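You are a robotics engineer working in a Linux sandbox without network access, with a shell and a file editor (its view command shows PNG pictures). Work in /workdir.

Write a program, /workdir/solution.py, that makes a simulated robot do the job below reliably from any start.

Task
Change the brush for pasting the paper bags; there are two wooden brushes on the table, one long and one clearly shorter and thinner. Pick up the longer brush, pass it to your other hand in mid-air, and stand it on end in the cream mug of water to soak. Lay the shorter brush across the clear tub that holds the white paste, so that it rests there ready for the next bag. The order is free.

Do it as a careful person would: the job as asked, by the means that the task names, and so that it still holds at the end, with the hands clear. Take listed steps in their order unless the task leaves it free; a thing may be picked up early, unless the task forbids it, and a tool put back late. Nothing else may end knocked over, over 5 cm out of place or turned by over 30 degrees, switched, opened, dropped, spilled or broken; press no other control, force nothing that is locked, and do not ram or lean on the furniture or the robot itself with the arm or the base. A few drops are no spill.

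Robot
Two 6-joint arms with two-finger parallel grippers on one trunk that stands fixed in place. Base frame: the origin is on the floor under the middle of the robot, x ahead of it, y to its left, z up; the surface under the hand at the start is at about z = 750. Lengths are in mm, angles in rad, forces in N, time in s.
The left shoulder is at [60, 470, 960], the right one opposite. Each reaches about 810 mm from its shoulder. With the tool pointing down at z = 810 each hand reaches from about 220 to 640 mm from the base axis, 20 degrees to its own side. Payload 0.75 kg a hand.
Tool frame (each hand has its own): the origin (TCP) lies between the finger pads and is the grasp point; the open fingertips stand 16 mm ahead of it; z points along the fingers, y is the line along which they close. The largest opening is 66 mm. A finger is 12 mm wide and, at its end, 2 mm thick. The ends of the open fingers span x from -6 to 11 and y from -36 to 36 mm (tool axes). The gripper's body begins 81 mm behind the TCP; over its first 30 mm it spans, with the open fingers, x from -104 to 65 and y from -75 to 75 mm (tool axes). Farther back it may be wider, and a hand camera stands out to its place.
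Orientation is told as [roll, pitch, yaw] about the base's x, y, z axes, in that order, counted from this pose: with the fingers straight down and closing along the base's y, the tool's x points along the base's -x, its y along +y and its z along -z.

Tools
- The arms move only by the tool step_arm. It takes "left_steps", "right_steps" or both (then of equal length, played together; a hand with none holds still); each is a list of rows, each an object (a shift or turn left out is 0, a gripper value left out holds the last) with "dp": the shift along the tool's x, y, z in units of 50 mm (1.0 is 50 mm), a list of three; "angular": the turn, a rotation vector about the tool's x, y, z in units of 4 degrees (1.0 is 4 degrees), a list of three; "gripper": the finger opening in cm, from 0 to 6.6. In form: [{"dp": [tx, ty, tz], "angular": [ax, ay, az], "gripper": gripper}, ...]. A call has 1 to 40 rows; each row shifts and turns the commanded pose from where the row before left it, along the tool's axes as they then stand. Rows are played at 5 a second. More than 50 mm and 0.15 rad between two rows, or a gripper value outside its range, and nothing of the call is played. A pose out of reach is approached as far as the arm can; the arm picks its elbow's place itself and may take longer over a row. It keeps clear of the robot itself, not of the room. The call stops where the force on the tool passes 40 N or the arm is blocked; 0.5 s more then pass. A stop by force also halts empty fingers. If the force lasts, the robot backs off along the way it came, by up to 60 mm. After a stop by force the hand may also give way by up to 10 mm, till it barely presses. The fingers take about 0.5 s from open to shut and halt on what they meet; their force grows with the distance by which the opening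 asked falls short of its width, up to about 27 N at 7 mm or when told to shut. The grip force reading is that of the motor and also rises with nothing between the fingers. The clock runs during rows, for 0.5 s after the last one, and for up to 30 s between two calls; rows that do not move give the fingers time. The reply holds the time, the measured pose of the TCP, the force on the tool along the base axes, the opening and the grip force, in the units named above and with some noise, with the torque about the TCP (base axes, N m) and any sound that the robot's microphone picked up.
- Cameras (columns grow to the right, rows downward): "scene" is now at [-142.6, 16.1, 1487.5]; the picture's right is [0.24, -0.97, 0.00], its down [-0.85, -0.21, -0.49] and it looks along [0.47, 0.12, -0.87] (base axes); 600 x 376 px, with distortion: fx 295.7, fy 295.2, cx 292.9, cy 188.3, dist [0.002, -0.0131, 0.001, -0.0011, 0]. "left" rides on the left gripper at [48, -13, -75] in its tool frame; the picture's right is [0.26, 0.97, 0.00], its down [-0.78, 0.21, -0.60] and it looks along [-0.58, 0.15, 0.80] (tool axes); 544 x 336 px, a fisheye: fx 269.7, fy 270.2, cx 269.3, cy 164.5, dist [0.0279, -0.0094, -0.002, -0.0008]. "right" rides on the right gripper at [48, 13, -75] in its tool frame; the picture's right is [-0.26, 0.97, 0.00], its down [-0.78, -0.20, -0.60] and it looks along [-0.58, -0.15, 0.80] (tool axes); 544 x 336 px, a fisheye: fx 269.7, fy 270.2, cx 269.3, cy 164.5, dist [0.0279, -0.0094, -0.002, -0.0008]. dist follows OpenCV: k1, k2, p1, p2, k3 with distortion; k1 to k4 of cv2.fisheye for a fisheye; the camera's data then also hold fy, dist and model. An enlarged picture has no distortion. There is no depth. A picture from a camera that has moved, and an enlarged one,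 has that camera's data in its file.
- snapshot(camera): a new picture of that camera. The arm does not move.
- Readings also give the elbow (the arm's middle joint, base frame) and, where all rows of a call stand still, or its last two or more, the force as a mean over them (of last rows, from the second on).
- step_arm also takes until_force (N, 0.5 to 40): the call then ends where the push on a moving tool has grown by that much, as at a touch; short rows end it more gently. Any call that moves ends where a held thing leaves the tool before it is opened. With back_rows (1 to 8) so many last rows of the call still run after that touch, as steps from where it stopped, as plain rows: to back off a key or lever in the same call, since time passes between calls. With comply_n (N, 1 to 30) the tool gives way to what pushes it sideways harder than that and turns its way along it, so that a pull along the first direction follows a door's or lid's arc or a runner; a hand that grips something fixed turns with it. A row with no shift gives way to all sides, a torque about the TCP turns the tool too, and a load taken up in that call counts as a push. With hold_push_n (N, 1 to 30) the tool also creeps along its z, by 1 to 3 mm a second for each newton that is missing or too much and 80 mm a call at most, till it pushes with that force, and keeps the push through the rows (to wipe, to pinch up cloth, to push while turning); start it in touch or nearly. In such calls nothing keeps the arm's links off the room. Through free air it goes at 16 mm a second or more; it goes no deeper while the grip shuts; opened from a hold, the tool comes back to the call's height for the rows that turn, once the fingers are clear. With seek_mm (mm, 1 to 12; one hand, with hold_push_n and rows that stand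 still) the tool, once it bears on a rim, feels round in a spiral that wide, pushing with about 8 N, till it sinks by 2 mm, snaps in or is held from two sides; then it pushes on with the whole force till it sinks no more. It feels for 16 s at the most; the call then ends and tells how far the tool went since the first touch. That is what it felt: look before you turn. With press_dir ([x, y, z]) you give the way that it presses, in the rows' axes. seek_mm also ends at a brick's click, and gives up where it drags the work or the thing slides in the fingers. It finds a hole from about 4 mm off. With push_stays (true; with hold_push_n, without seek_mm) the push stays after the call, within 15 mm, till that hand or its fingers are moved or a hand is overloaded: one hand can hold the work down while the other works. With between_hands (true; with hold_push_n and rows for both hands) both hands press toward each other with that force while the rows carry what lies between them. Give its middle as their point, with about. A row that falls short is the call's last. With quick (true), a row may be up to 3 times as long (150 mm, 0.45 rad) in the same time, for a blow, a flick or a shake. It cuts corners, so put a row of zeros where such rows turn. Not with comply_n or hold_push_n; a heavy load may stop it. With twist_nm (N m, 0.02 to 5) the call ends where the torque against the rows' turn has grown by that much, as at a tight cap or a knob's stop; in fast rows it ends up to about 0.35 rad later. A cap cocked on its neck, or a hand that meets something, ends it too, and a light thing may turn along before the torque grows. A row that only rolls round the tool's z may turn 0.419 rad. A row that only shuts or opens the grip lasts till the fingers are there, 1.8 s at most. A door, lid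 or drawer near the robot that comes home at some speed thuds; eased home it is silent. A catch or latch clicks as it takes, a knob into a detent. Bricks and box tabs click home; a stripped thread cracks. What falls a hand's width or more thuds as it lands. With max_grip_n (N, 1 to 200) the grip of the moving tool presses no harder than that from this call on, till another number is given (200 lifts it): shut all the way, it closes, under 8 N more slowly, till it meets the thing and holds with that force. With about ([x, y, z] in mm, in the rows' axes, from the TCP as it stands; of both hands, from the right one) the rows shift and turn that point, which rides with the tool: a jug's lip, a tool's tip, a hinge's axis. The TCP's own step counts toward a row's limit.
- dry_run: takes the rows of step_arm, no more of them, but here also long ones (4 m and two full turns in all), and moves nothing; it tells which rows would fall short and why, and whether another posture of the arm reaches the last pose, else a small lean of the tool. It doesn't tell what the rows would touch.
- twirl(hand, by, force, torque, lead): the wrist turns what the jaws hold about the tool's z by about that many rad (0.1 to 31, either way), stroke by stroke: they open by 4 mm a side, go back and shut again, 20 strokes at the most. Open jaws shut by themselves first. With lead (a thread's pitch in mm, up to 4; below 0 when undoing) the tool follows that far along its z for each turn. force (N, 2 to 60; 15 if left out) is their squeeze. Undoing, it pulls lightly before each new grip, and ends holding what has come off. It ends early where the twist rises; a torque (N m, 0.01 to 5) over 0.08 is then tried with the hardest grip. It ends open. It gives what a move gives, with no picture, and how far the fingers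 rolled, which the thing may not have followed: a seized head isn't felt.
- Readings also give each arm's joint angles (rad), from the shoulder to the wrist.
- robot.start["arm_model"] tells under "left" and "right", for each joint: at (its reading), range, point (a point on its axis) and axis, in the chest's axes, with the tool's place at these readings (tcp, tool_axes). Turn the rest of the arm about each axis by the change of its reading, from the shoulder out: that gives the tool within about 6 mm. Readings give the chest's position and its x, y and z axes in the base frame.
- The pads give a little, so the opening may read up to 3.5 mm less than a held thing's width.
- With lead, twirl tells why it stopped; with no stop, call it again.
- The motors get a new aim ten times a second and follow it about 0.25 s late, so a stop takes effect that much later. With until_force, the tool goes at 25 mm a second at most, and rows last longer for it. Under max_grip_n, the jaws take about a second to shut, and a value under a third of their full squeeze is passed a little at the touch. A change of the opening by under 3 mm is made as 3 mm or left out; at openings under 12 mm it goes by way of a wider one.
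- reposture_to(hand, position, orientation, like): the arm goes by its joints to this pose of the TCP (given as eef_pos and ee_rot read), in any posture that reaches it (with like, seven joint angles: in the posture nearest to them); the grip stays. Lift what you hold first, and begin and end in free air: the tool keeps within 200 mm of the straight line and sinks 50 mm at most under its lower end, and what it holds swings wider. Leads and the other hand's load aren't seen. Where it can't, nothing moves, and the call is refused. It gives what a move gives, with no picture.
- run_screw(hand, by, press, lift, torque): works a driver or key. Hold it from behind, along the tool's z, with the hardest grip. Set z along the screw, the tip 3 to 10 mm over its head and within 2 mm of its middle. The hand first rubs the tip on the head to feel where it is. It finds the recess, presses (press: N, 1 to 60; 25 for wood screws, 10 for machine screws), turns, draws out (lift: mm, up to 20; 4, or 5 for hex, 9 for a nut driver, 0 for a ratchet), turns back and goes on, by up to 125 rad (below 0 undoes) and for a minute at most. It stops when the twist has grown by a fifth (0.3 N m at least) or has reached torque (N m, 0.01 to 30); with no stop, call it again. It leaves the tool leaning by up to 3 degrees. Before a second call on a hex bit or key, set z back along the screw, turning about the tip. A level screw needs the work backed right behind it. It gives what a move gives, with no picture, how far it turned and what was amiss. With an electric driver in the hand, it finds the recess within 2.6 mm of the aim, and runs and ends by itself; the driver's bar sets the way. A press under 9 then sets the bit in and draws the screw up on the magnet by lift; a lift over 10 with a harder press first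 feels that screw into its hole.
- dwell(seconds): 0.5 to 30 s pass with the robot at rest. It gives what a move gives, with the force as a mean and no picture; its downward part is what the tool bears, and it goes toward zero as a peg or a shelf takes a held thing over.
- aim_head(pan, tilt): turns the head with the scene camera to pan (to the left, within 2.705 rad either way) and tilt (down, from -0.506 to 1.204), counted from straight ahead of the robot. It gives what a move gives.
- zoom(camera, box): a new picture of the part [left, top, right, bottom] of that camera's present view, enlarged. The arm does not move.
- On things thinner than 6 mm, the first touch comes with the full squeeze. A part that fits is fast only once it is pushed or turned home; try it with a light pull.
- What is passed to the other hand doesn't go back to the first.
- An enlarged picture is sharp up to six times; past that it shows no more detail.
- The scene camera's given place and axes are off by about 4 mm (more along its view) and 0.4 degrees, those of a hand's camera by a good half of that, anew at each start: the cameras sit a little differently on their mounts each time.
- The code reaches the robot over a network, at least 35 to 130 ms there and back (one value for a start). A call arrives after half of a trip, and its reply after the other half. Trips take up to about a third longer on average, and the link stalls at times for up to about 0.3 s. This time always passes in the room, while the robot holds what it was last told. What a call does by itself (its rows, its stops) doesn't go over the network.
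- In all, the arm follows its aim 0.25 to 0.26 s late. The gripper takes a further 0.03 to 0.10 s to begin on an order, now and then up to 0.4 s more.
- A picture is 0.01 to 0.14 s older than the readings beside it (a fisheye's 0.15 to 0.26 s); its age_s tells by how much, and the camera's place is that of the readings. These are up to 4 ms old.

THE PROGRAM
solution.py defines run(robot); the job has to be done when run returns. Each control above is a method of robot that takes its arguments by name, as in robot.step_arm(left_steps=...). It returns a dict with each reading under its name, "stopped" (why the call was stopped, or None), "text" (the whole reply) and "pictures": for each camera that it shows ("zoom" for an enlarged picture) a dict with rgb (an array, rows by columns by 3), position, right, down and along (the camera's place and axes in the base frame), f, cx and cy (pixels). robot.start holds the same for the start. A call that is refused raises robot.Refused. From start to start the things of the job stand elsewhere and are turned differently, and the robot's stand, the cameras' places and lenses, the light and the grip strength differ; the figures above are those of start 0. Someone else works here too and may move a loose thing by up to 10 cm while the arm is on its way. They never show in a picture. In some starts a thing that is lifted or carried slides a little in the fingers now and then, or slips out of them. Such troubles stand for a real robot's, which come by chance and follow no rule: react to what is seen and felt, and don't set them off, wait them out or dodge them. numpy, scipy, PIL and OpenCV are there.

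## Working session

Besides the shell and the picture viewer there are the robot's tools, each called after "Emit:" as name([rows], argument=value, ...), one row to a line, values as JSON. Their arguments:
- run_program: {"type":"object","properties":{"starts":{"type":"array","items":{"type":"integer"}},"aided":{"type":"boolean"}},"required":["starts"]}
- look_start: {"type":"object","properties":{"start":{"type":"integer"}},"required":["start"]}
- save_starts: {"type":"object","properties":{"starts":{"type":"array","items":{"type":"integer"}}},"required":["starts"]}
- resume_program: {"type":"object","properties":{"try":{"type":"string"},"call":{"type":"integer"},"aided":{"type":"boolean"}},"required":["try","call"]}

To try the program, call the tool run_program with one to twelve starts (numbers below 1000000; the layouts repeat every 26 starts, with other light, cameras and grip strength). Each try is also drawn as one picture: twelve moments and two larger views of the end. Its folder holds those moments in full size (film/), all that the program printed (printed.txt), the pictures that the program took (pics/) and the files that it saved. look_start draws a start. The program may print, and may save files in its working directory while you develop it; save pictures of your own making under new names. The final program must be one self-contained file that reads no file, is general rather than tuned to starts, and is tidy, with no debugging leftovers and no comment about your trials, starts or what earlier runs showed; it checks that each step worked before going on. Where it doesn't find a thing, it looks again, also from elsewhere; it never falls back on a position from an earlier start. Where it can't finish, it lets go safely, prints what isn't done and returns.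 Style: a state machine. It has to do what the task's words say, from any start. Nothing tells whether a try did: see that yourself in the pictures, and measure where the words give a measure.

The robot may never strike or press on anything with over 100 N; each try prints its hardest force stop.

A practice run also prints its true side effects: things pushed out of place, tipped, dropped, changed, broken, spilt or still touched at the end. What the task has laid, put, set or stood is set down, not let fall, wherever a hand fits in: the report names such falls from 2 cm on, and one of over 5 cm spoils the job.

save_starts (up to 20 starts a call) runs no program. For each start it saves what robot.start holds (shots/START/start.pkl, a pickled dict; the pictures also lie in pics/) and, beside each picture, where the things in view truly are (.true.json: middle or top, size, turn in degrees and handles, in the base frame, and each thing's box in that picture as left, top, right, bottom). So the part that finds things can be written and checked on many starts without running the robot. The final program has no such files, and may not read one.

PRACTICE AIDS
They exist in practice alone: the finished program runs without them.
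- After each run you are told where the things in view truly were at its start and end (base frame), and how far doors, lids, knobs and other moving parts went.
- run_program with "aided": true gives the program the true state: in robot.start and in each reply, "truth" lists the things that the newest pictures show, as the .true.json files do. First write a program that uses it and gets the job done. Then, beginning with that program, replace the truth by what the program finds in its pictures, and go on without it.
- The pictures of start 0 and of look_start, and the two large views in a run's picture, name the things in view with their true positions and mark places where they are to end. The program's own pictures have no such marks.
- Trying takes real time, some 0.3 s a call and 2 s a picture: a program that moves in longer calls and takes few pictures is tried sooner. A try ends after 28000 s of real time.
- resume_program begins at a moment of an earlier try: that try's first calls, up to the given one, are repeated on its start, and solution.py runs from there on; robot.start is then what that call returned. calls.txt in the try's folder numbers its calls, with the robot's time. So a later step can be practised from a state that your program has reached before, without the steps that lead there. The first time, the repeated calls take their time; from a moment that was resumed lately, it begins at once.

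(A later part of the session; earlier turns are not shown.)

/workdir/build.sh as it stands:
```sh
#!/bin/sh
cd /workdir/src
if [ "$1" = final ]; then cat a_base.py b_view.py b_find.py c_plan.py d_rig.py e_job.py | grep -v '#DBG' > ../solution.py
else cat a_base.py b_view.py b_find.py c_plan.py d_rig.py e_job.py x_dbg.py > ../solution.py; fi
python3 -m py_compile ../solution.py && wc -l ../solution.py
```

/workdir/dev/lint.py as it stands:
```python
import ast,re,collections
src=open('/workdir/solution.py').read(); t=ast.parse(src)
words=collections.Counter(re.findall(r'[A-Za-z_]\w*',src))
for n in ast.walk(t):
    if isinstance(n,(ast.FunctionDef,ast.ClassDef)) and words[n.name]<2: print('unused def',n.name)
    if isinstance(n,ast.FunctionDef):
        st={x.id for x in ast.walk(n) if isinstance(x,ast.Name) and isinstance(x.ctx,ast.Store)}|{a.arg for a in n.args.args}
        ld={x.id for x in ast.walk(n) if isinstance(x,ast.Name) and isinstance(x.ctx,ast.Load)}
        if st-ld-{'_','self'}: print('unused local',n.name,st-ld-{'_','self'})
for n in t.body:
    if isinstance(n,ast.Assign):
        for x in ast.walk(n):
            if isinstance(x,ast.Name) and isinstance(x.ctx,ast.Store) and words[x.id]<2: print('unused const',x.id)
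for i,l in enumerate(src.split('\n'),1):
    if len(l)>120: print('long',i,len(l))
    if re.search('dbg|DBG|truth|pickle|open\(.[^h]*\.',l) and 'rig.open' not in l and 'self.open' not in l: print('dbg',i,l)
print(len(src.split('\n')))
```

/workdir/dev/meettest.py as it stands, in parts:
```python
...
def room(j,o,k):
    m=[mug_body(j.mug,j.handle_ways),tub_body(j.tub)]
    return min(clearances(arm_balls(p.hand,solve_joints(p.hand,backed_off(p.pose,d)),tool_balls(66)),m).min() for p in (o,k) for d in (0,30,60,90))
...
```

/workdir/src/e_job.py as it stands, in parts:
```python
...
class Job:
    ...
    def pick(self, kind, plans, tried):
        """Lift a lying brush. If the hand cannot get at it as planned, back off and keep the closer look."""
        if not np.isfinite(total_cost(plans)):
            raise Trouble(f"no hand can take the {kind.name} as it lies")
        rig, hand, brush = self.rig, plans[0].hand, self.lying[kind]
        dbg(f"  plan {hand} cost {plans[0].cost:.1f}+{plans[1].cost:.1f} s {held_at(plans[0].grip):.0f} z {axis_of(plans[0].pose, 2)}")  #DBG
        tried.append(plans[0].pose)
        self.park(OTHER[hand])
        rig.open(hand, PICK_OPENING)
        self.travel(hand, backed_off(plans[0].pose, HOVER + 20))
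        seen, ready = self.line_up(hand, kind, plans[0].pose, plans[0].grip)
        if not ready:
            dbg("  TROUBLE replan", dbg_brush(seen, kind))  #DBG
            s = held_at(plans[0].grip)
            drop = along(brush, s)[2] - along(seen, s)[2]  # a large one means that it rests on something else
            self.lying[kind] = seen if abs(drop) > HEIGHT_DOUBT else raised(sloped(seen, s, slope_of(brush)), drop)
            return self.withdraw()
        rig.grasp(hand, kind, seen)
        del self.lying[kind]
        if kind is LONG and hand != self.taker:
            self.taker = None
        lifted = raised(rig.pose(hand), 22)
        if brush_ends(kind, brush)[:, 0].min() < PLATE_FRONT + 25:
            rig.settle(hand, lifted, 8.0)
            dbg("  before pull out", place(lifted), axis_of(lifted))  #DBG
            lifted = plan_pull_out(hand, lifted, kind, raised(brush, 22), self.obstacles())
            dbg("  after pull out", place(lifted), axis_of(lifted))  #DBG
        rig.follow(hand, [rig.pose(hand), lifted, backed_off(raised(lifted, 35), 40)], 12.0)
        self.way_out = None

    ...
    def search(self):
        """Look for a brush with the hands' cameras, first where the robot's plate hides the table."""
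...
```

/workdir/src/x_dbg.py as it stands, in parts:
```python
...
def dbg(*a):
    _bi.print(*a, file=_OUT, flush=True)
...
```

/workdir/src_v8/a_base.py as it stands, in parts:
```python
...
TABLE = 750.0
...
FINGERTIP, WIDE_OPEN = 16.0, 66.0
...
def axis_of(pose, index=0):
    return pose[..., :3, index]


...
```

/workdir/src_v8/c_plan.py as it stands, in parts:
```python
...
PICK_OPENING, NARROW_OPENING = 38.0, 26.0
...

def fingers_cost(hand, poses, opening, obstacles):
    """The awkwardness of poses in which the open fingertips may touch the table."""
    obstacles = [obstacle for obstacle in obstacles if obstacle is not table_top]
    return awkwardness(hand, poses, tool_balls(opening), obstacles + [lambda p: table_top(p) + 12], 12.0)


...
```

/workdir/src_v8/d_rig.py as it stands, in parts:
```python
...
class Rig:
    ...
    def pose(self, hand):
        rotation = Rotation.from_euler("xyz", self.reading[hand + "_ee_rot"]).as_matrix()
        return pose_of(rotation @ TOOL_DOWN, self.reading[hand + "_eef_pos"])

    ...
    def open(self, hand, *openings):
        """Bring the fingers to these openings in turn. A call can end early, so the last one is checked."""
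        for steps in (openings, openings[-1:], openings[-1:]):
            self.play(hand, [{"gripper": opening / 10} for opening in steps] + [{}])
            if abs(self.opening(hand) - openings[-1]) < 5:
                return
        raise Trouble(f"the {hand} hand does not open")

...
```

```bash
cd /workdir && cp -r src src_v9 && python3 - <<'E'
p='src/c_plan.py'; s=open(p).read()
s=s.replace("""def fingers_cost(hand, poses, opening, obstacles):""","""def pick_opening(pose):
    \"\"\"An arm errs most in height, so fingers that stand one over the other open wide if the table leaves room.\"\"\"
    return WIDE_OPEN if abs(axis_of(pose, 1)[2]) > 0.65 and pose[2, 3] > TABLE + 50 else PICK_OPENING


def fingers_cost(hand, poses, opening, obstacles):""")
open(p,'w').write(s)
p='src/e_job.py'; s=open(p).read()
s=s.replace("rig.open(hand, PICK_OPENING)","rig.open(hand, pick_opening(plans[0].pose))")
open(p,'w').write(s)
E
./build.sh; grep -n "^WIDE_OPEN\|WIDE_OPEN.* = " src/a_base.py; cat > dev/knock.py <<'E'
import sys,glob,re,numpy as np
for f in sorted(glob.glob(f'/workdir/runs/{sys.argv[1]}_*/dbg.txt')):
    t=open(f).read(); seg=t.split('STATE pass_on')[0]; out=[]; last=None
    for l in seg.split('\n'):
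        m=re.match(r'\s+t(\d+) \w n\d+ p\[(.*?)\].*F\[(.*?)\] w(\S+)',l)
        if m: last=m
        n=re.search(r'NOW brush \[(.*?)\] (\S+)',l)
        if n and last and float(last.group(4))>15: out.append((float(last.group(2).split()[2]),*map(float,n.group(1).split()),float(n.group(2)),float(last.group(3).split()[2])))
    o=np.array(out); d=np.linalg.norm(o[:,1:4]-o[0,1:4],axis=1).max()
    print(f.split('/')[-2],'n',len(o),'z',' '.join(f'{z:.0f}' for z in o[:,0]),'| moved',round(d),'turn',np.abs(o[:,4]-o[0,4]).max(),'Fz',o[:,5].max(),re.findall(r'TROUBLE.*',t))
E
for r in 037 041 044 048 055 056 061; do python3 dev/knock.py $r 2>/dev/null | grep -E "start(217|2011|4013|1023) "; done
```

```text
1698 ../solution.py
53:FINGERTIP, WIDE_OPEN = 16.0, 66.0
055_start217 n 9 z 848 838 820 804 829 827 841 814 814 | moved 38 turn 25.0 Fz 10.0 []
056_start2011 n 4 z 840 832 825 819 | moved 0 turn 0.0 Fz 8.0 []
056_start217 n 10 z 846 840 821 819 821 821 815 829 843 816 | moved 16 turn 12.0 Fz 9.0 []
061_start4013 n 26 z 846 838 835 843 849 854 830 808 832 834 846 821 836 836 823 843 818 789 779 779 778 778 778 778 778 777 | moved 93 turn 29.0 Fz 19.0 ['TROUBLE replan mid[ 380.5 -124.9  743.4] yaw41.3 el-14.3', 'TROUBLE the left arm did not get where it was sent']
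```

Emit:
run_program(starts=[4013,1023,243,269,295], aided=true)

```text
start 4013: the program ran to its end; ended at 142 s after 90 calls; force stops 0; side effects: none; picture: runs/062_start4013/film.png
truly, at the start (base frame, mm): paste brush middle [408.0, -178.0, 811.0], turned 19.0 degrees; mug middle [258.0, -360.0, 797.0], turned -135.0 degrees; narrow brush middle [257.0, -181.0, 755.0], turned 50.0 degrees; paste tub middle [419.0, -188.0, 778.0], turned -126.0 degrees; bone folder middle [179.0, -446.0, 753.0], turned -63.0 degrees; spare blank middle [456.0, -509.0, 752.0], its own corners [[516.0, -268.0, 752.0], [213.0, -559.0, 752.0], [397.0, -750.0, 752.0], [700.0, -460.0, 752.0]], 100% lying open; spare blank middle [458.0, -506.0, 751.0], its own corners [[516.0, -264.0, 751.0], [215.0, -557.0, 751.0], [400.0, -747.0, 751.0], [701.0, -454.0, 751.0]], 100% lying open; spare blank middle [458.0, -508.0, 750.0], its own corners [[519.0, -267.0, 750.0], [215.0, -557.0, 750.0], [398.0, -749.0, 751.0], [702.0, -459.0, 750.0]], 100% lying open; spare blank middle [464.0, -503.0, 751.0], its own corners [[516.0, -261.0, 751.0], [222.0, -561.0, 751.0], [412.0, -746.0, 751.0], [706.0, -446.0, 751.0]], 100% lying open; spare blank middle [458.0, -514.0, 750.0], its own corners [[506.0, -271.0, 750.0], [217.0, -575.0, 750.0], [409.0, -758.0, 750.0], [699.0, -453.0, 750.0]], 100% lying open; spare blank middle [468.0, -507.0, 751.0], its own corners [[518.0, -264.0, 751.0], [226.0, -566.0, 751.0], [417.0, -750.0, 751.0], [709.0, -448.0, 751.0]], 100% lying open; starch paste middle [425.0, -175.0, 769.0]
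truly, at the end (base frame, mm): paste brush middle [325.0, -381.0, 899.0], turned 153.0 degrees; mug middle [258.0, -360.0, 797.0], turned -135.0 degrees; narrow brush middle [412.0, -182.0, 810.0], turned -36.0 degrees; paste tub middle [419.0, -188.0, 778.0], turned -126.0 degrees; spare blank middle [456.0, -509.0, 752.0], its own corners [[516.0, -268.0, 752.0], [213.0, -559.0, 752.0], [397.0, -750.0, 752.0], [700.0, -460.0, 752.0]], 100% lying open; spare blank middle [458.0, -506.0, 751.0], its own corners [[516.0, -264.0, 751.0], [215.0, -557.0, 751.0], [400.0, -747.0, 751.0], [701.0, -454.0, 751.0]], 100% lying open; spare blank middle [458.0, -508.0, 750.0], its own corners [[519.0, -267.0, 750.0], [215.0, -557.0, 750.0], [398.0, -749.0, 751.0], [702.0, -459.0, 750.0]], 100% lying open; spare blank middle [458.0, -514.0, 750.0], its own corners [[506.0, -271.0, 750.0], [217.0, -575.0, 750.0], [409.0, -758.0, 750.0], [699.0, -453.0, 750.0]], 100% lying open; spare blank middle [464.0, -503.0, 751.0], its own corners [[516.0, -261.0, 751.0], [222.0, -561.0, 751.0], [412.0, -746.0, 751.0], [706.0, -446.0, 751.0]], 100% lying open; spare blank middle [468.0, -507.0, 751.0], its own corners [[518.0, -264.0, 751.0], [226.0, -566.0, 751.0], [417.0, -750.0, 751.0], [709.0, -448.0, 751.0]], 100% lying open; bone folder middle [179.0, -446.0, 753.0], turned -63.0 degrees; starch paste middle [425.0, -175.0, 769.0]
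Done.

start 1023: the program ran to its end; ended at 198 s after 116 calls; force stops 0; side effects: none; picture: runs/062_start1023/film.png
truly, at the start (base frame, mm): paste brush middle [408.0, -178.0, 811.0], turned 19.0 degrees; mug middle [258.0, -360.0, 797.0], turned -135.0 degrees; narrow brush middle [257.0, -181.0, 755.0], turned 50.0 degrees; paste tub middle [419.0, -187.0, 778.0], turned -126.0 degrees; bone folder middle [179.0, -446.0, 753.0], turned -63.0 degrees; spare blank middle [456.0, -509.0, 752.0], its own corners [[516.0, -268.0, 752.0], [213.0, -559.0, 752.0], [397.0, -750.0, 752.0], [700.0, -459.0, 752.0]], 100% lying open; spare blank middle [458.0, -505.0, 751.0], its own corners [[516.0, -264.0, 751.0], [215.0, -557.0, 751.0], [400.0, -747.0, 751.0], [701.0, -454.0, 751.0]], 100% lying open; spare blank middle [458.0, -508.0, 750.0], its own corners [[519.0, -267.0, 750.0], [215.0, -557.0, 750.0], [398.0, -749.0, 751.0], [702.0, -459.0, 750.0]], 100% lying open; spare blank middle [464.0, -503.0, 751.0], its own corners [[516.0, -261.0, 751.0], [223.0, -561.0, 751.0], [412.0, -746.0, 751.0], [706.0, -446.0, 751.0]], 100% lying open; spare blank middle [458.0, -514.0, 750.0], its own corners [[506.0, -271.0, 750.0], [217.0, -575.0, 750.0], [410.0, -758.0, 750.0], [699.0, -453.0, 750.0]], 100% lying open; spare blank middle [468.0, -507.0, 751.0], its own corners [[518.0, -264.0, 751.0], [226.0, -566.0, 751.0], [417.0, -750.0, 751.0], [709.0, -448.0, 751.0]], 100% lying open
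truly, at the end (base frame, mm): paste brush middle [335.0, -354.0, 898.0], turned 173.0 degrees; mug middle [258.0, -360.0, 797.0], turned -135.0 degrees; narrow brush middle [428.0, -192.0, 810.0], turned -36.0 degrees; paste tub middle [419.0, -186.0, 778.0], turned -126.0 degrees; spare blank middle [456.0, -509.0, 752.0], its own corners [[516.0, -268.0, 752.0], [213.0, -559.0, 752.0], [397.0, -750.0, 752.0], [700.0, -459.0, 752.0]], 100% lying open; spare blank middle [458.0, -505.0, 751.0], its own corners [[516.0, -264.0, 751.0], [215.0, -557.0, 751.0], [400.0, -747.0, 751.0], [701.0, -454.0, 751.0]], 100% lying open; spare blank middle [458.0, -508.0, 750.0], its own corners [[519.0, -267.0, 750.0], [215.0, -557.0, 750.0], [398.0, -749.0, 751.0], [702.0, -459.0, 750.0]], 100% lying open; spare blank middle [458.0, -514.0, 750.0], its own corners [[506.0, -271.0, 750.0], [217.0, -575.0, 750.0], [410.0, -758.0, 750.0], [699.0, -453.0, 750.0]], 100% lying open; spare blank middle [464.0, -503.0, 751.0], its own corners [[516.0, -261.0, 751.0], [223.0, -561.0, 751.0], [412.0, -746.0, 751.0], [706.0, -446.0, 751.0]], 100% lying open; spare blank middle [468.0, -507.0, 751.0], its own corners [[518.0, -264.0, 751.0], [226.0, -566.0, 751.0], [417.0, -750.0, 751.0], [709.0, -448.0, 751.0]], 100% lying open; bone folder middle [179.0, -446.0, 753.0], turned -63.0 degrees; starch paste middle [424.0, -173.0, 769.0]
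Done.

start 243: the program ran to its end; ended at 144 s after 89 calls; force stops 0; side effects: none; picture: runs/062_start243/film.png
truly, at the start (base frame, mm): paste brush middle [408.0, -178.0, 811.0], turned 19.0 degrees; mug middle [258.0, -360.0, 797.0], turned -135.0 degrees; narrow brush middle [257.0, -181.0, 755.0], turned 50.0 degrees; paste tub middle [419.0, -188.0, 778.0], turned -126.0 degrees; bone folder middle [179.0, -446.0, 753.0], turned -63.0 degrees; spare blank middle [456.0, -509.0, 752.0], its own corners [[516.0, -268.0, 752.0], [213.0, -559.0, 752.0], [397.0, -750.0, 752.0], [700.0, -460.0, 752.0]], 100% lying open; spare blank middle [458.0, -506.0, 751.0], its own corners [[516.0, -264.0, 751.0], [215.0, -557.0, 751.0], [400.0, -747.0, 751.0], [701.0, -454.0, 751.0]], 100% lying open; spare blank middle [458.0, -508.0, 750.0], its own corners [[519.0, -267.0, 750.0], [215.0, -557.0, 750.0], [398.0, -749.0, 751.0], [702.0, -459.0, 750.0]], 100% lying open; spare blank middle [464.0, -503.0, 751.0], its own corners [[516.0, -261.0, 751.0], [222.0, -561.0, 751.0], [412.0, -746.0, 751.0], [706.0, -446.0, 751.0]], 100% lying open; spare blank middle [458.0, -514.0, 750.0], its own corners [[506.0, -271.0, 750.0], [217.0, -575.0, 750.0], [409.0, -758.0, 750.0], [699.0, -453.0, 750.0]], 100% lying open; spare blank middle [468.0, -507.0, 751.0], its own corners [[518.0, -264.0, 751.0], [226.0, -566.0, 751.0], [417.0, -750.0, 751.0], [709.0, -448.0, 751.0]], 100% lying open
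truly, at the end (base frame, mm): paste brush middle [333.0, -363.0, 898.0], turned 166.0 degrees; mug middle [258.0, -360.0, 797.0], turned -135.0 degrees; narrow brush middle [418.0, -184.0, 810.0], turned -36.0 degrees; paste tub middle [419.0, -187.0, 778.0], turned -126.0 degrees; spare blank middle [456.0, -509.0, 752.0], its own corners [[516.0, -268.0, 752.0], [213.0, -559.0, 752.0], [397.0, -750.0, 752.0], [700.0, -460.0, 752.0]], 100% lying open; spare blank middle [458.0, -506.0, 751.0], its own corners [[516.0, -264.0, 751.0], [215.0, -557.0, 751.0], [400.0, -747.0, 751.0], [701.0, -454.0, 751.0]], 100% lying open; spare blank middle [458.0, -508.0, 750.0], its own corners [[519.0, -267.0, 750.0], [215.0, -557.0, 750.0], [398.0, -749.0, 751.0], [702.0, -459.0, 750.0]], 100% lying open; spare blank middle [458.0, -514.0, 750.0], its own corners [[506.0, -271.0, 750.0], [217.0, -575.0, 750.0], [409.0, -758.0, 750.0], [699.0, -453.0, 750.0]], 100% lying open; spare blank middle [464.0, -503.0, 751.0], its own corners [[516.0, -261.0, 751.0], [222.0, -561.0, 751.0], [412.0, -746.0, 751.0], [706.0, -446.0, 751.0]], 100% lying open; spare blank middle [468.0, -507.0, 751.0], its own corners [[518.0, -264.0, 751.0], [226.0, -566.0, 751.0], [417.0, -750.0, 751.0], [709.0, -448.0, 751.0]], 100% lying open; bone folder middle [179.0, -446.0, 753.0], turned -63.0 degrees; starch paste middle [425.0, -175.0, 769.0]
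Done.

start 269: the program ran to its end; ended at 197 s after 128 calls; force stops 0; side effects: none; picture: runs/062_start269/film.png
truly, at the start (base frame, mm): paste brush middle [408.0, -178.0, 811.0], turned 19.0 degrees; mug middle [258.0, -360.0, 797.0], turned -135.0 degrees; narrow brush middle [257.0, -181.0, 755.0], turned 50.0 degrees; paste tub middle [419.0, -188.0, 778.0], turned -126.0 degrees; starch paste middle [425.0, -175.0, 769.0]; spare blank middle [456.0, -509.0, 752.0], its own corners [[516.0, -268.0, 752.0], [213.0, -559.0, 752.0], [397.0, -750.0, 752.0], [700.0, -460.0, 752.0]], 100% lying open; spare blank middle [458.0, -506.0, 751.0], its own corners [[516.0, -264.0, 751.0], [215.0, -557.0, 751.0], [400.0, -747.0, 751.0], [701.0, -454.0, 751.0]], 100% lying open; spare blank middle [458.0, -508.0, 750.0], its own corners [[519.0, -267.0, 750.0], [215.0, -557.0, 750.0], [398.0, -749.0, 751.0], [702.0, -459.0, 750.0]], 100% lying open; spare blank middle [464.0, -503.0, 751.0], its own corners [[516.0, -261.0, 751.0], [222.0, -561.0, 751.0], [412.0, -746.0, 751.0], [706.0, -446.0, 751.0]], 100% lying open; spare blank middle [458.0, -514.0, 750.0], its own corners [[506.0, -271.0, 750.0], [217.0, -575.0, 750.0], [409.0, -758.0, 750.0], [699.0, -453.0, 750.0]], 100% lying open; spare blank middle [468.0, -507.0, 751.0], its own corners [[518.0, -264.0, 751.0], [226.0, -566.0, 751.0], [417.0, -750.0, 751.0], [709.0, -448.0, 751.0]], 100% lying open; bone folder middle [179.0, -446.0, 753.0], turned -63.0 degrees; half-made paper bag middle [584.0, 64.0, 754.0]; card mat middle [592.0, 62.0, 750.0], its own corners [[657.0, 320.0, 750.0], [328.0, 8.0, 750.0], [538.0, -182.0, 750.0], [844.0, 101.0, 750.0]], 100% lying open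; paper sheet under the former middle [606.0, 89.0, 751.0], its own corners [[658.0, 357.0, 750.0], [335.0, 18.0, 751.0], [572.0, -162.0, 751.0], [861.0, 143.0, 750.0]], 100% lying open
truly, at the end (base frame, mm): paste brush middle [335.0, -348.0, 898.0], turned 177.0 degrees; mug middle [258.0, -360.0, 797.0], turned -135.0 degrees; narrow brush middle [409.0, -183.0, 810.0], turned -35.0 degrees; paste tub middle [419.0, -187.0, 778.0], turned -126.0 degrees; spare blank middle [456.0, -509.0, 752.0], its own corners [[516.0, -268.0, 752.0], [213.0, -559.0, 752.0], [397.0, -750.0, 752.0], [700.0, -460.0, 752.0]], 100% lying open; spare blank middle [458.0, -506.0, 751.0], its own corners [[516.0, -264.0, 751.0], [215.0, -557.0, 751.0], [400.0, -747.0, 751.0], [701.0, -454.0, 751.0]], 100% lying open; spare blank middle [458.0, -508.0, 750.0], its own corners [[519.0, -267.0, 750.0], [215.0, -557.0, 750.0], [398.0, -749.0, 751.0], [702.0, -459.0, 750.0]], 100% lying open; spare blank middle [458.0, -514.0, 750.0], its own corners [[506.0, -271.0, 750.0], [217.0, -575.0, 750.0], [409.0, -758.0, 750.0], [699.0, -453.0, 750.0]], 100% lying open; spare blank middle [464.0, -503.0, 751.0], its own corners [[516.0, -261.0, 751.0], [222.0, -561.0, 751.0], [412.0, -746.0, 751.0], [706.0, -446.0, 751.0]], 100% lying open; spare blank middle [468.0, -507.0, 751.0], its own corners [[518.0, -264.0, 751.0], [226.0, -566.0, 751.0], [417.0, -750.0, 751.0], [709.0, -448.0, 751.0]], 100% lying open; bone folder middle [179.0, -446.0, 753.0], turned -63.0 degrees; starch paste middle [423.0, -184.0, 770.0]
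pick_long: the left arm finds no free way
Done.

start 295: the program ran to its end; ended at 147 s after 92 calls; force stops 0; side effects: none; picture: runs/062_start295/film.png
truly, at the start (base frame, mm): paste brush middle [408.0, -178.0, 811.0], turned 19.0 degrees; mug middle [258.0, -360.0, 797.0], turned -135.0 degrees; narrow brush middle [257.0, -181.0, 755.0], turned 50.0 degrees; paste tub middle [419.0, -188.0, 778.0], turned -126.0 degrees; starch paste middle [425.0, -175.0, 769.0]; bone folder middle [179.0, -446.0, 753.0], turned -63.0 degrees; spare blank middle [458.0, -506.0, 751.0], its own corners [[516.0, -264.0, 751.0], [215.0, -557.0, 751.0], [400.0, -747.0, 751.0], [701.0, -454.0, 751.0]], 100% lying open; spare blank middle [456.0, -509.0, 752.0], its own corners [[516.0, -268.0, 752.0], [213.0, -559.0, 752.0], [397.0, -750.0, 752.0], [700.0, -460.0, 752.0]], 100% lying open; spare blank middle [458.0, -508.0, 750.0], its own corners [[519.0, -267.0, 750.0], [215.0, -557.0, 750.0], [398.0, -749.0, 751.0], [702.0, -459.0, 750.0]], 100% lying open; spare blank middle [464.0, -503.0, 751.0], its own corners [[516.0, -261.0, 751.0], [222.0, -561.0, 751.0], [412.0, -746.0, 751.0], [706.0, -446.0, 751.0]], 100% lying open; spare blank middle [468.0, -507.0, 751.0], its own corners [[518.0, -264.0, 751.0], [226.0, -566.0, 751.0], [417.0, -750.0, 751.0], [709.0, -448.0, 751.0]], 100% lying open; spare blank middle [458.0, -514.0, 750.0], its own corners [[506.0, -271.0, 750.0], [217.0, -575.0, 750.0], [409.0, -758.0, 750.0], [699.0, -453.0, 750.0]], 100% lying open; half-made paper bag middle [584.0, 64.0, 754.0]; card mat middle [592.0, 62.0, 750.0], its own corners [[657.0, 320.0, 750.0], [328.0, 8.0, 750.0], [538.0, -182.0, 750.0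], [844.0, 101.0, 750.0]], 100% lying open; paper sheet under the former middle [606.0, 89.0, 751.0], its own corners [[658.0, 357.0, 750.0], [335.0, 18.0, 751.0], [572.0, -162.0, 751.0], [861.0, 143.0, 750.0]], 100% lying open
truly, at the end (base frame, mm): paste brush middle [324.0, -383.0, 899.0], turned 150.0 degrees; mug middle [258.0, -360.0, 797.0], turned -135.0 degrees; narrow brush middle [407.0, -182.0, 810.0], turned -35.0 degrees; paste tub middle [419.0, -187.0, 778.0], turned -126.0 degrees; spare blank middle [456.0, -509.0, 752.0], its own corners [[516.0, -268.0, 752.0], [213.0, -559.0, 752.0], [397.0, -750.0, 752.0], [700.0, -460.0, 752.0]], 100% lying open; spare blank middle [458.0, -506.0, 751.0], its own corners [[516.0, -264.0, 751.0], [215.0, -557.0, 751.0], [400.0, -747.0, 751.0], [701.0, -454.0, 751.0]], 100% lying open; spare blank middle [458.0, -508.0, 750.0], its own corners [[519.0, -267.0, 750.0], [215.0, -557.0, 750.0], [398.0, -749.0, 751.0], [702.0, -459.0, 750.0]], 100% lying open; spare blank middle [458.0, -514.0, 750.0], its own corners [[506.0, -271.0, 750.0], [217.0, -575.0, 750.0], [409.0, -758.0, 750.0], [699.0, -453.0, 750.0]], 100% lying open; spare blank middle [464.0, -503.0, 751.0], its own corners [[516.0, -261.0, 751.0], [222.0, -561.0, 751.0], [412.0, -746.0, 751.0], [706.0, -446.0, 751.0]], 100% lying open; spare blank middle [468.0, -507.0, 751.0], its own corners [[518.0, -264.0, 751.0], [226.0, -566.0, 751.0], [417.0, -750.0, 751.0], [709.0, -448.0, 751.0]], 100% lying open; bone folder middle [179.0, -446.0, 753.0], turned -63.0 degrees; starch paste middle [425.0, -175.0, 769.0]
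Done.
```

```bash
cd /workdir && cp solution_final_v4.py solution.py; python3 dev/knock.py 062
```

```text
062_start1023 n 22 z 846 838 845 828 829 886 841 846 836 840 849 861 861 869 829 833 811 799 814 819 835 809 | moved 0 turn 0.0 Fz 9.0 ['TROUBLE replan mid[ 416.3 -166.4  813.1] yaw27.2 el1.3', 'TROUBLE replan mid[ 394.2 -169.5  813.9] yaw30.3 el2.4']
062_start243 n 4 z 839 833 822 814 | moved 0 turn 0.0 Fz 10.0 []
062_start269 n 11 z 854 847 847 831 831 857 850 843 826 821 807 | moved 0 turn 0.0 Fz 6.0 ['TROUBLE replan mid[ 411.3 -166.6  812.8] yaw26.3 el2.3', 'TROUBLE the left arm finds no free way', 'TROUBLE replan mid[ 221.1 -155.   757.2] yaw50.7 el3.7']
062_start295 n 7 z 844 842 823 804 829 844 818 | moved 0 turn 0.0 Fz 9.0 []
062_start4013 n 7 z 837 831 824 840 855 831 820 | moved 0 turn 0.0 Fz 8.0 []
```

```bash
cd /workdir && for s in 1023 269; do echo == $s; awk '/STATE pass_on/{exit} {print}' runs/062_start$s/dbg.txt | grep -E "STATE|plan|standoff|measure|TROUBLE|NOTE|^      t" | sed -e 's/ bias [-0-9.]*//' -e 's/ w[0-9.]* g.*//' | sed -n '4,200p' | cut -c1-110; done; grep -n "def strain" -A10 src/a_base.py; grep -n "def plan_route" -A26 src/*.py | cut -d- -f3-
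```

```text
== 1023
STATE pick_long t4 cpu3
  plan left cost 10.6+0.0 s 45 z [ 0.  -0.9 -0.5]
      t10 l n2 p[ 340.9  470.4 1077.4] q[  0 -15 102   0  93   0] F[9 0 1]
      t15 l n23 p[ 291.6 -141.8  846.5] q[ -63   45   82 -101   23   18] F[-6 15  6]
      t17 l n5 p[ 289.7 -161.2  838.4] q[ -64   49   77 -102   22   17] F[-6 17  7]
    measure n83 whole[0 0] misfit 18.0 d [5.6 6.9 3.8] a [-3.8 -3.4]
  standoff 65.0 error [-6.  -8.8  2.5] moved [ 7.4 -4.7  4.1]
      t19 l n5 p[ 293.9 -169.1  844.6] q[-64  50  74 -95  22   6] F[-7 14  7]
    measure n79 whole[0 0] misfit 14.6 d [ 4.5 -0.9  8. ] a [ 0.5 -4.9]
  standoff 65.0 error [-10.3   1.4   4.7] moved [14.  -8.8 -0.8]
  TROUBLE replan mid[ 416.3 -166.4  813.1] yaw27.2 el1.3
      t20 l n5 p[ 297.1 -151.4  828.3] q[-62  49  78 -99  23  11] F[  8 -19 -11]
STATE pick_long t20 cpu5
  plan left cost 18.3+0.0 s 45 z [ 0.1 -0.8 -0.6]
      t23 l n2 p[ 297.1 -151.   828.7] q[-62  49  78 -99  23  11] F[  7 -16  -9]
      t29 l n28 p[ 298.2 -161.8  886.2] q[-66  43  74 -58  15 146] F[-2  6  4]
      t31 l n6 p[ 297.4 -173.3  840.9] q[-66  50  69 -56  15 143] F[-9 17  7]
      t33 l n4 p[ 297.6 -176.5  845.8] q[-66  50  68 -52  15 139] F[-9 17  5]
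    measure n41 whole[0 0] misfit 17.0 d [-15.   -2.5  -8.2] a [ 0.  -3.7]
  standoff 65.0 error [-16.6  -2.   -5. ] moved [-17.    0.3   3.1]
      t34 l n5 p[ 280.  -177.   835.9] q[-68  50  70 -53  14 139] F[  8 -13  -6]
      t36 l n4 p[ 278.5 -174.4  840.4] q[-68  49  71 -54  14 140] F[ 10 -17 -11]
      t37 l n4 p[ 279.9 -175.8  849.4] q[-68  48  71 -55  13 141] F[  5 -13 -10]
    measure n31 whole[1 0] misfit 15.5 d [-6.4  0.2  9. ] a [-0.  -0.3]
  standoff 65.0 error [-2.6  0.7 10.4] moved [-18.8  -9.1  -2.5]
  TROUBLE replan mid[ 394.2 -169.5  813.9] yaw30.3 el2.4
      t39 l n5 p[ 278.7 -164.7  860.6] q[-68  45  75 -60  13 146] F[  8 -16 -11]
STATE pick_long t39 cpu7
  plan left cost 14.3+0.6 s 65 z [ 0.5 -0.8 -0.4]
      t41 l n2 p[ 278.8 -164.4  861. ] q[-68  45  75 -60  13 146] F[  7 -14 -10]
      t48 l n28 p[ 269.3 -161.6  869. ] q[-76  45  85 140  25 121] F[ 2 -6  4]
      t50 l n6 p[ 272.2 -170.8  828.8] q[-76  51  80 137  23 124] F[-6 18  6]
      t51 l n4 p[ 276.1 -175.9  833. ] q[-76  51  79 138  22 123] F[-7 18  7]
    measure n77 whole[0 1] misfit 20.2 d [ 1.1 -7.3  2.3] a [1.9 3.3]
  standoff 65.0 error [-0.8  7.4  0.8] moved [ 0.6  1.  -7.6]
      t53 l n6 p[ 292.8 -203.5  811.4] q[-75  59  66 132  19 133] F[-8 19  9]
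    measure n83 whole[0 1] misfit 15.2 d [  5.9   2.1 -12.8] a [-0.8  5.4]
  standoff 28.0 error [ -2.4  -2.8 -13.4] moved [-3.4 11.8 -0.6]
      t55 l n4 p[ 289.2 -190.3  798.8] q[-75  58  71 135  20 129] F[  7 -20 -11]
      t56 l n5 p[ 288.8 -191.9  814. ] q[-75  57  71 136  20 128] F[  5 -18 -13]
      t58 l n4 p[ 289.2 -192.   819.1] q[-75  56  71 135  20 128] F[  6 -21 -12]
    measure n94 whole[0 1] misfit 14.3 d [ 4.8  0.1 -1.4] a [-0.1  0.2]
  standoff 28.0 error [ 0.2 -0.2 -1.1] moved [-3.9 13.   0.1]
      t60 l n5 p[ 301.9 -217.2  835.1] q[-74  60  62 128  17 136] F[-8 18  9]
      t61 l n5 p[ 302.7 -213.4  808.7] q[-74  62  61 126  17 138] F[-7 18  9]
    measure n91 whole[0 1] misfit 27.0 d [4.3 0.4 0.7] a [-0.1  1.2]
  standoff 0 error [ 1.1 -0.8  0. ] moved [-3.7 12.5  0.3]
      t63 l n2 p[ 302.9 -213.7  807.9] q[-74  62  61 126  17 139] F[-6 12  7]
      t66 l n11 p[ 284.5 -180.1  856.2] q[-75  49  76 126  18 138] F[  8 -18 -11]
== 269
  plan left cost 9.9+0.0 s 45 z [ 0.  -0.8 -0.6]
      t10 l n2 p[ 340.5  472.4 1073.9] q[  1 -14 103  -1  93   1] F[10  0  5]
      t15 l n23 p[ 282.2 -143.1  854. ] q[-64  44  78 -68  21 -18] F[-7 16  6]
      t16 l n5 p[ 279.7 -167.6  846.8] q[-66  48  72 -65  21 -23] F[-8 16  6]
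    measure n81 whole[1 0] misfit 17.3 d [20.   6.1 10.1] a [-3.3 -6. ]
  standoff 65.0 error [-20.6  -4.7   3.5] moved [22.8 -4.6 -1.4]
      t18 l n5 p[ 298.  -172.9  847.2] q[-64  51  66 -61  24 -29] F[-11  18   5]
    measure n78 whole[0 0] misfit 12.8 d [-3.5  0.1  2.8] a [ 0.6 -1.1]
  standoff 65.0 error [-1.2  2.1  3. ] moved [20.6 -8.1 -3.1]
  TROUBLE replan mid[ 411.3 -166.6  812.8] yaw26.3 el2.3
      t20 l n5 p[ 300.5 -157.   830.9] q[-63  50  70 -64  24 -26] F[  9 -19 -10]
STATE pick_long t20 cpu4
  plan left cost 17.1+0.0 s 35 z [ 0.1 -0.8 -0.6]
      t22 l n2 p[ 300.5 -156.7  831.2] q[-63  50  70 -64  24 -26] F[  9 -18  -9]
  TROUBLE the left arm finds no free way
STATE recover t22 cpu5
STATE survey t22 cpu5
      t27 l n23 p[ 341.2  476.9 1077.7] q[  3 -14 102  -3  93   3] F[12  1  4]
STATE pick_long t27 cpu7
  plan left cost 12.5+0.3 s 55 z [ 0.5 -0.6 -0.6]
      t33 l n2 p[ 339.9  477.  1077.8] q[  3 -15 102  -3  93   3] F[10  0  5]
      t39 l n25 p[ 253.5 -157.2  856.8] q[ -80   45   73   55   28 -147] F[-4 19  5]
      t40 l n5 p[ 255.8 -176.6  849.7] q[ -79   49   66   51   27 -143] F[-3 21  4]
    measure n90 whole[1 1] misfit 25.2 d [19.8 -4.3  0.5] a [-3.6  1.8]
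  standoff 65.0 error [-22.6   4.5   6.2] moved [18.   8.8 -3.6]
      t42 l n5 p[ 276.3 -169.7  843. ] q[ -77   50   68   52   25 -147] F[  2 -10   0]
    measure n99 whole[0 1] misfit 23.3 d [0.7 1.4 1.3] a [ 0.1 -0.6]
  standoff 65.0 error [-3.1 -1.9 -2.4] moved [19.3  7.3 -3.4]
      t44 l n6 p[ 294.5 -188.4  826. ] q[ -75   56   58   46   26 -139] F[-6 25  5]
      t45 l n4 p[ 298.1 -189.3  820.8] q[ -75   57   57   46   26 -139] F[-6 24  6]
    measure n97 whole[0 1] misfit 32.3 d [-1.3  1.9 -1.4] a [0.  0.5]
  standoff 28.0 error [ 1.4 -2.9 -3. ] moved [19.5  7.1 -1.1]
      t47 l n5 p[ 307.4 -208.1  806.9] q[ -75   64   45   39   29 -131] F[-6 29  5]
    measure n84 whole[0 0] misfit 35.6 d [-2.3  0.2  0.3] a [-0.5  2.2]
  standoff 0 error [-2.5  0.3  0.8] moved [19.7  6.6 -1.3]
      t48 l n2 p[ 308.2 -208.1  806.5] q[ -75   65   45   39   29 -131] F[-3 11  4]
      t51 l n11 p[ 292.1 -180.9  865.1] q[ -76   51   58   38   31 -131] F[  8 -27  -7]
177:def strain(joints):
178-    """A cost that grows towards the joints' limits, the stretched arm and the straight wrist."""
179-    room = np.minimum(joints - JOINT_LOW, JOINT_HIGH - joints)
180-    cost = np.clip(1 - room / np.array([0.3, 0.2, 0.35, 0.4, 0.35, 0.35]), 0, None) ** 2 @ [3, 3, 8, 3, 3, 3]
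181-    return np.where(room.min(-1) < 0, np.inf, cost)
182-
183-
184-FINGER_BALLS = np.array([[2, 1, 3, 7], [-3, 4, -13, 8], [7, 4, -13, 8], [-10, 7, -30, 10],
185-                         [14, 7, -30, 10], [-15, 8, -52, 11], [18, 8, -52, 11]], float)
186-BODY_BALLS = np.array([[x, y, -86, 15] for x in (-15, 15) for y in (-62, -31, 0, 31, 62)]
187-                      + [[-82, 0, -95, 30], [-45, 0, -100, 20], [50, 0, -76, 20],
src/c_plan.py:243:def plan_route(hand, start, goal, tool, obstacles):
    """Poses on a free way from start to goal, or None. Joints move evenly between waypoints."""
    first, last = solve_joints(hand, start), solve_joints(hand, goal)
    ends = clearances(arm_balls(hand, np.array([first, last]), tool), obstacles)
    needed = np.minimum(ends.min(0) - 2, 25)
    lifts = [[solve_joints(hand, raised(pose, height)) for height in (0, 50, 110)] for pose in (start, goal)]
    detours = [[a, b] for a in lifts[0] for b in lifts[1]]
    random = np.random.default_rng(0)
    spread = np.array([0.4, 0.4, 0.4, 0.6, 0.4, 0.8])
    for _ in range(150):
        via = np.clip((first + last) / 2 + spread * random.normal(size=6), JOINT_LOW, JOINT_HIGH)
        detours.append([lifts[0][random.integers(3)], via, lifts[1][random.integers(3)]])
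    best, best_cost = None, np.inf
    for detour in detours:
        waypoints = np.array([first] + detour + [last])
        steps = np.linalg.norm(np.diff(waypoints, axis=0) * [2, 2, 1.5, 0.7, 1, 0.7], axis=1)
        if steps.sum() >= best_cost:
            continue
        marks = np.r_[0, np.cumsum(steps)]
        samples = np.linspace(0, marks[-1], int(marks[-1] / 0.04) + 2)
        joints = np.stack([np.interp(samples, marks, q) for q in waypoints.T], axis=-1)
        if not np.allclose(joints, np.clip(joints, np.minimum(JOINT_LOW, first), np.maximum(JOINT_HIGH, first))):
            continue
        room = clearances(arm_balls(hand, joints, tool), obstacles).min(0)
        cost = steps.sum() + np.sum(np.clip(np.minimum(ends.min(0), 50) - room, 0, None)) / 25
        if np.all(room >= needed) and cost < best_cost:
            best, best_cost = joints, cost
```

```bash
cd /workdir && ./build.sh final && python3 dev/lint.py 2>/dev/null; grep -c -i "dbg" solution.py; cp solution.py solution_final_v5.py; md5sum solution.py; diff solution_final_v4.py solution.py; awk 'length>120' solution.py | wc -l
```

```text
1604 ../solution.py
1605
0
e94d9fb409eb895686ef027dc5930887  solution.py
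841a842,846
> def pick_opening(pose):
>     """An arm errs most in height, so fingers that stand one over the other open wide if the table leaves room."""
>     return WIDE_OPEN if abs(axis_of(pose, 1)[2]) > 0.65 and pose[2, 3] > TABLE + 50 else PICK_OPENING
> 
> 
1340c1345
<         rig.open(hand, PICK_OPENING)
---
>         rig.open(hand, pick_opening(plans[0].pose))
0
```

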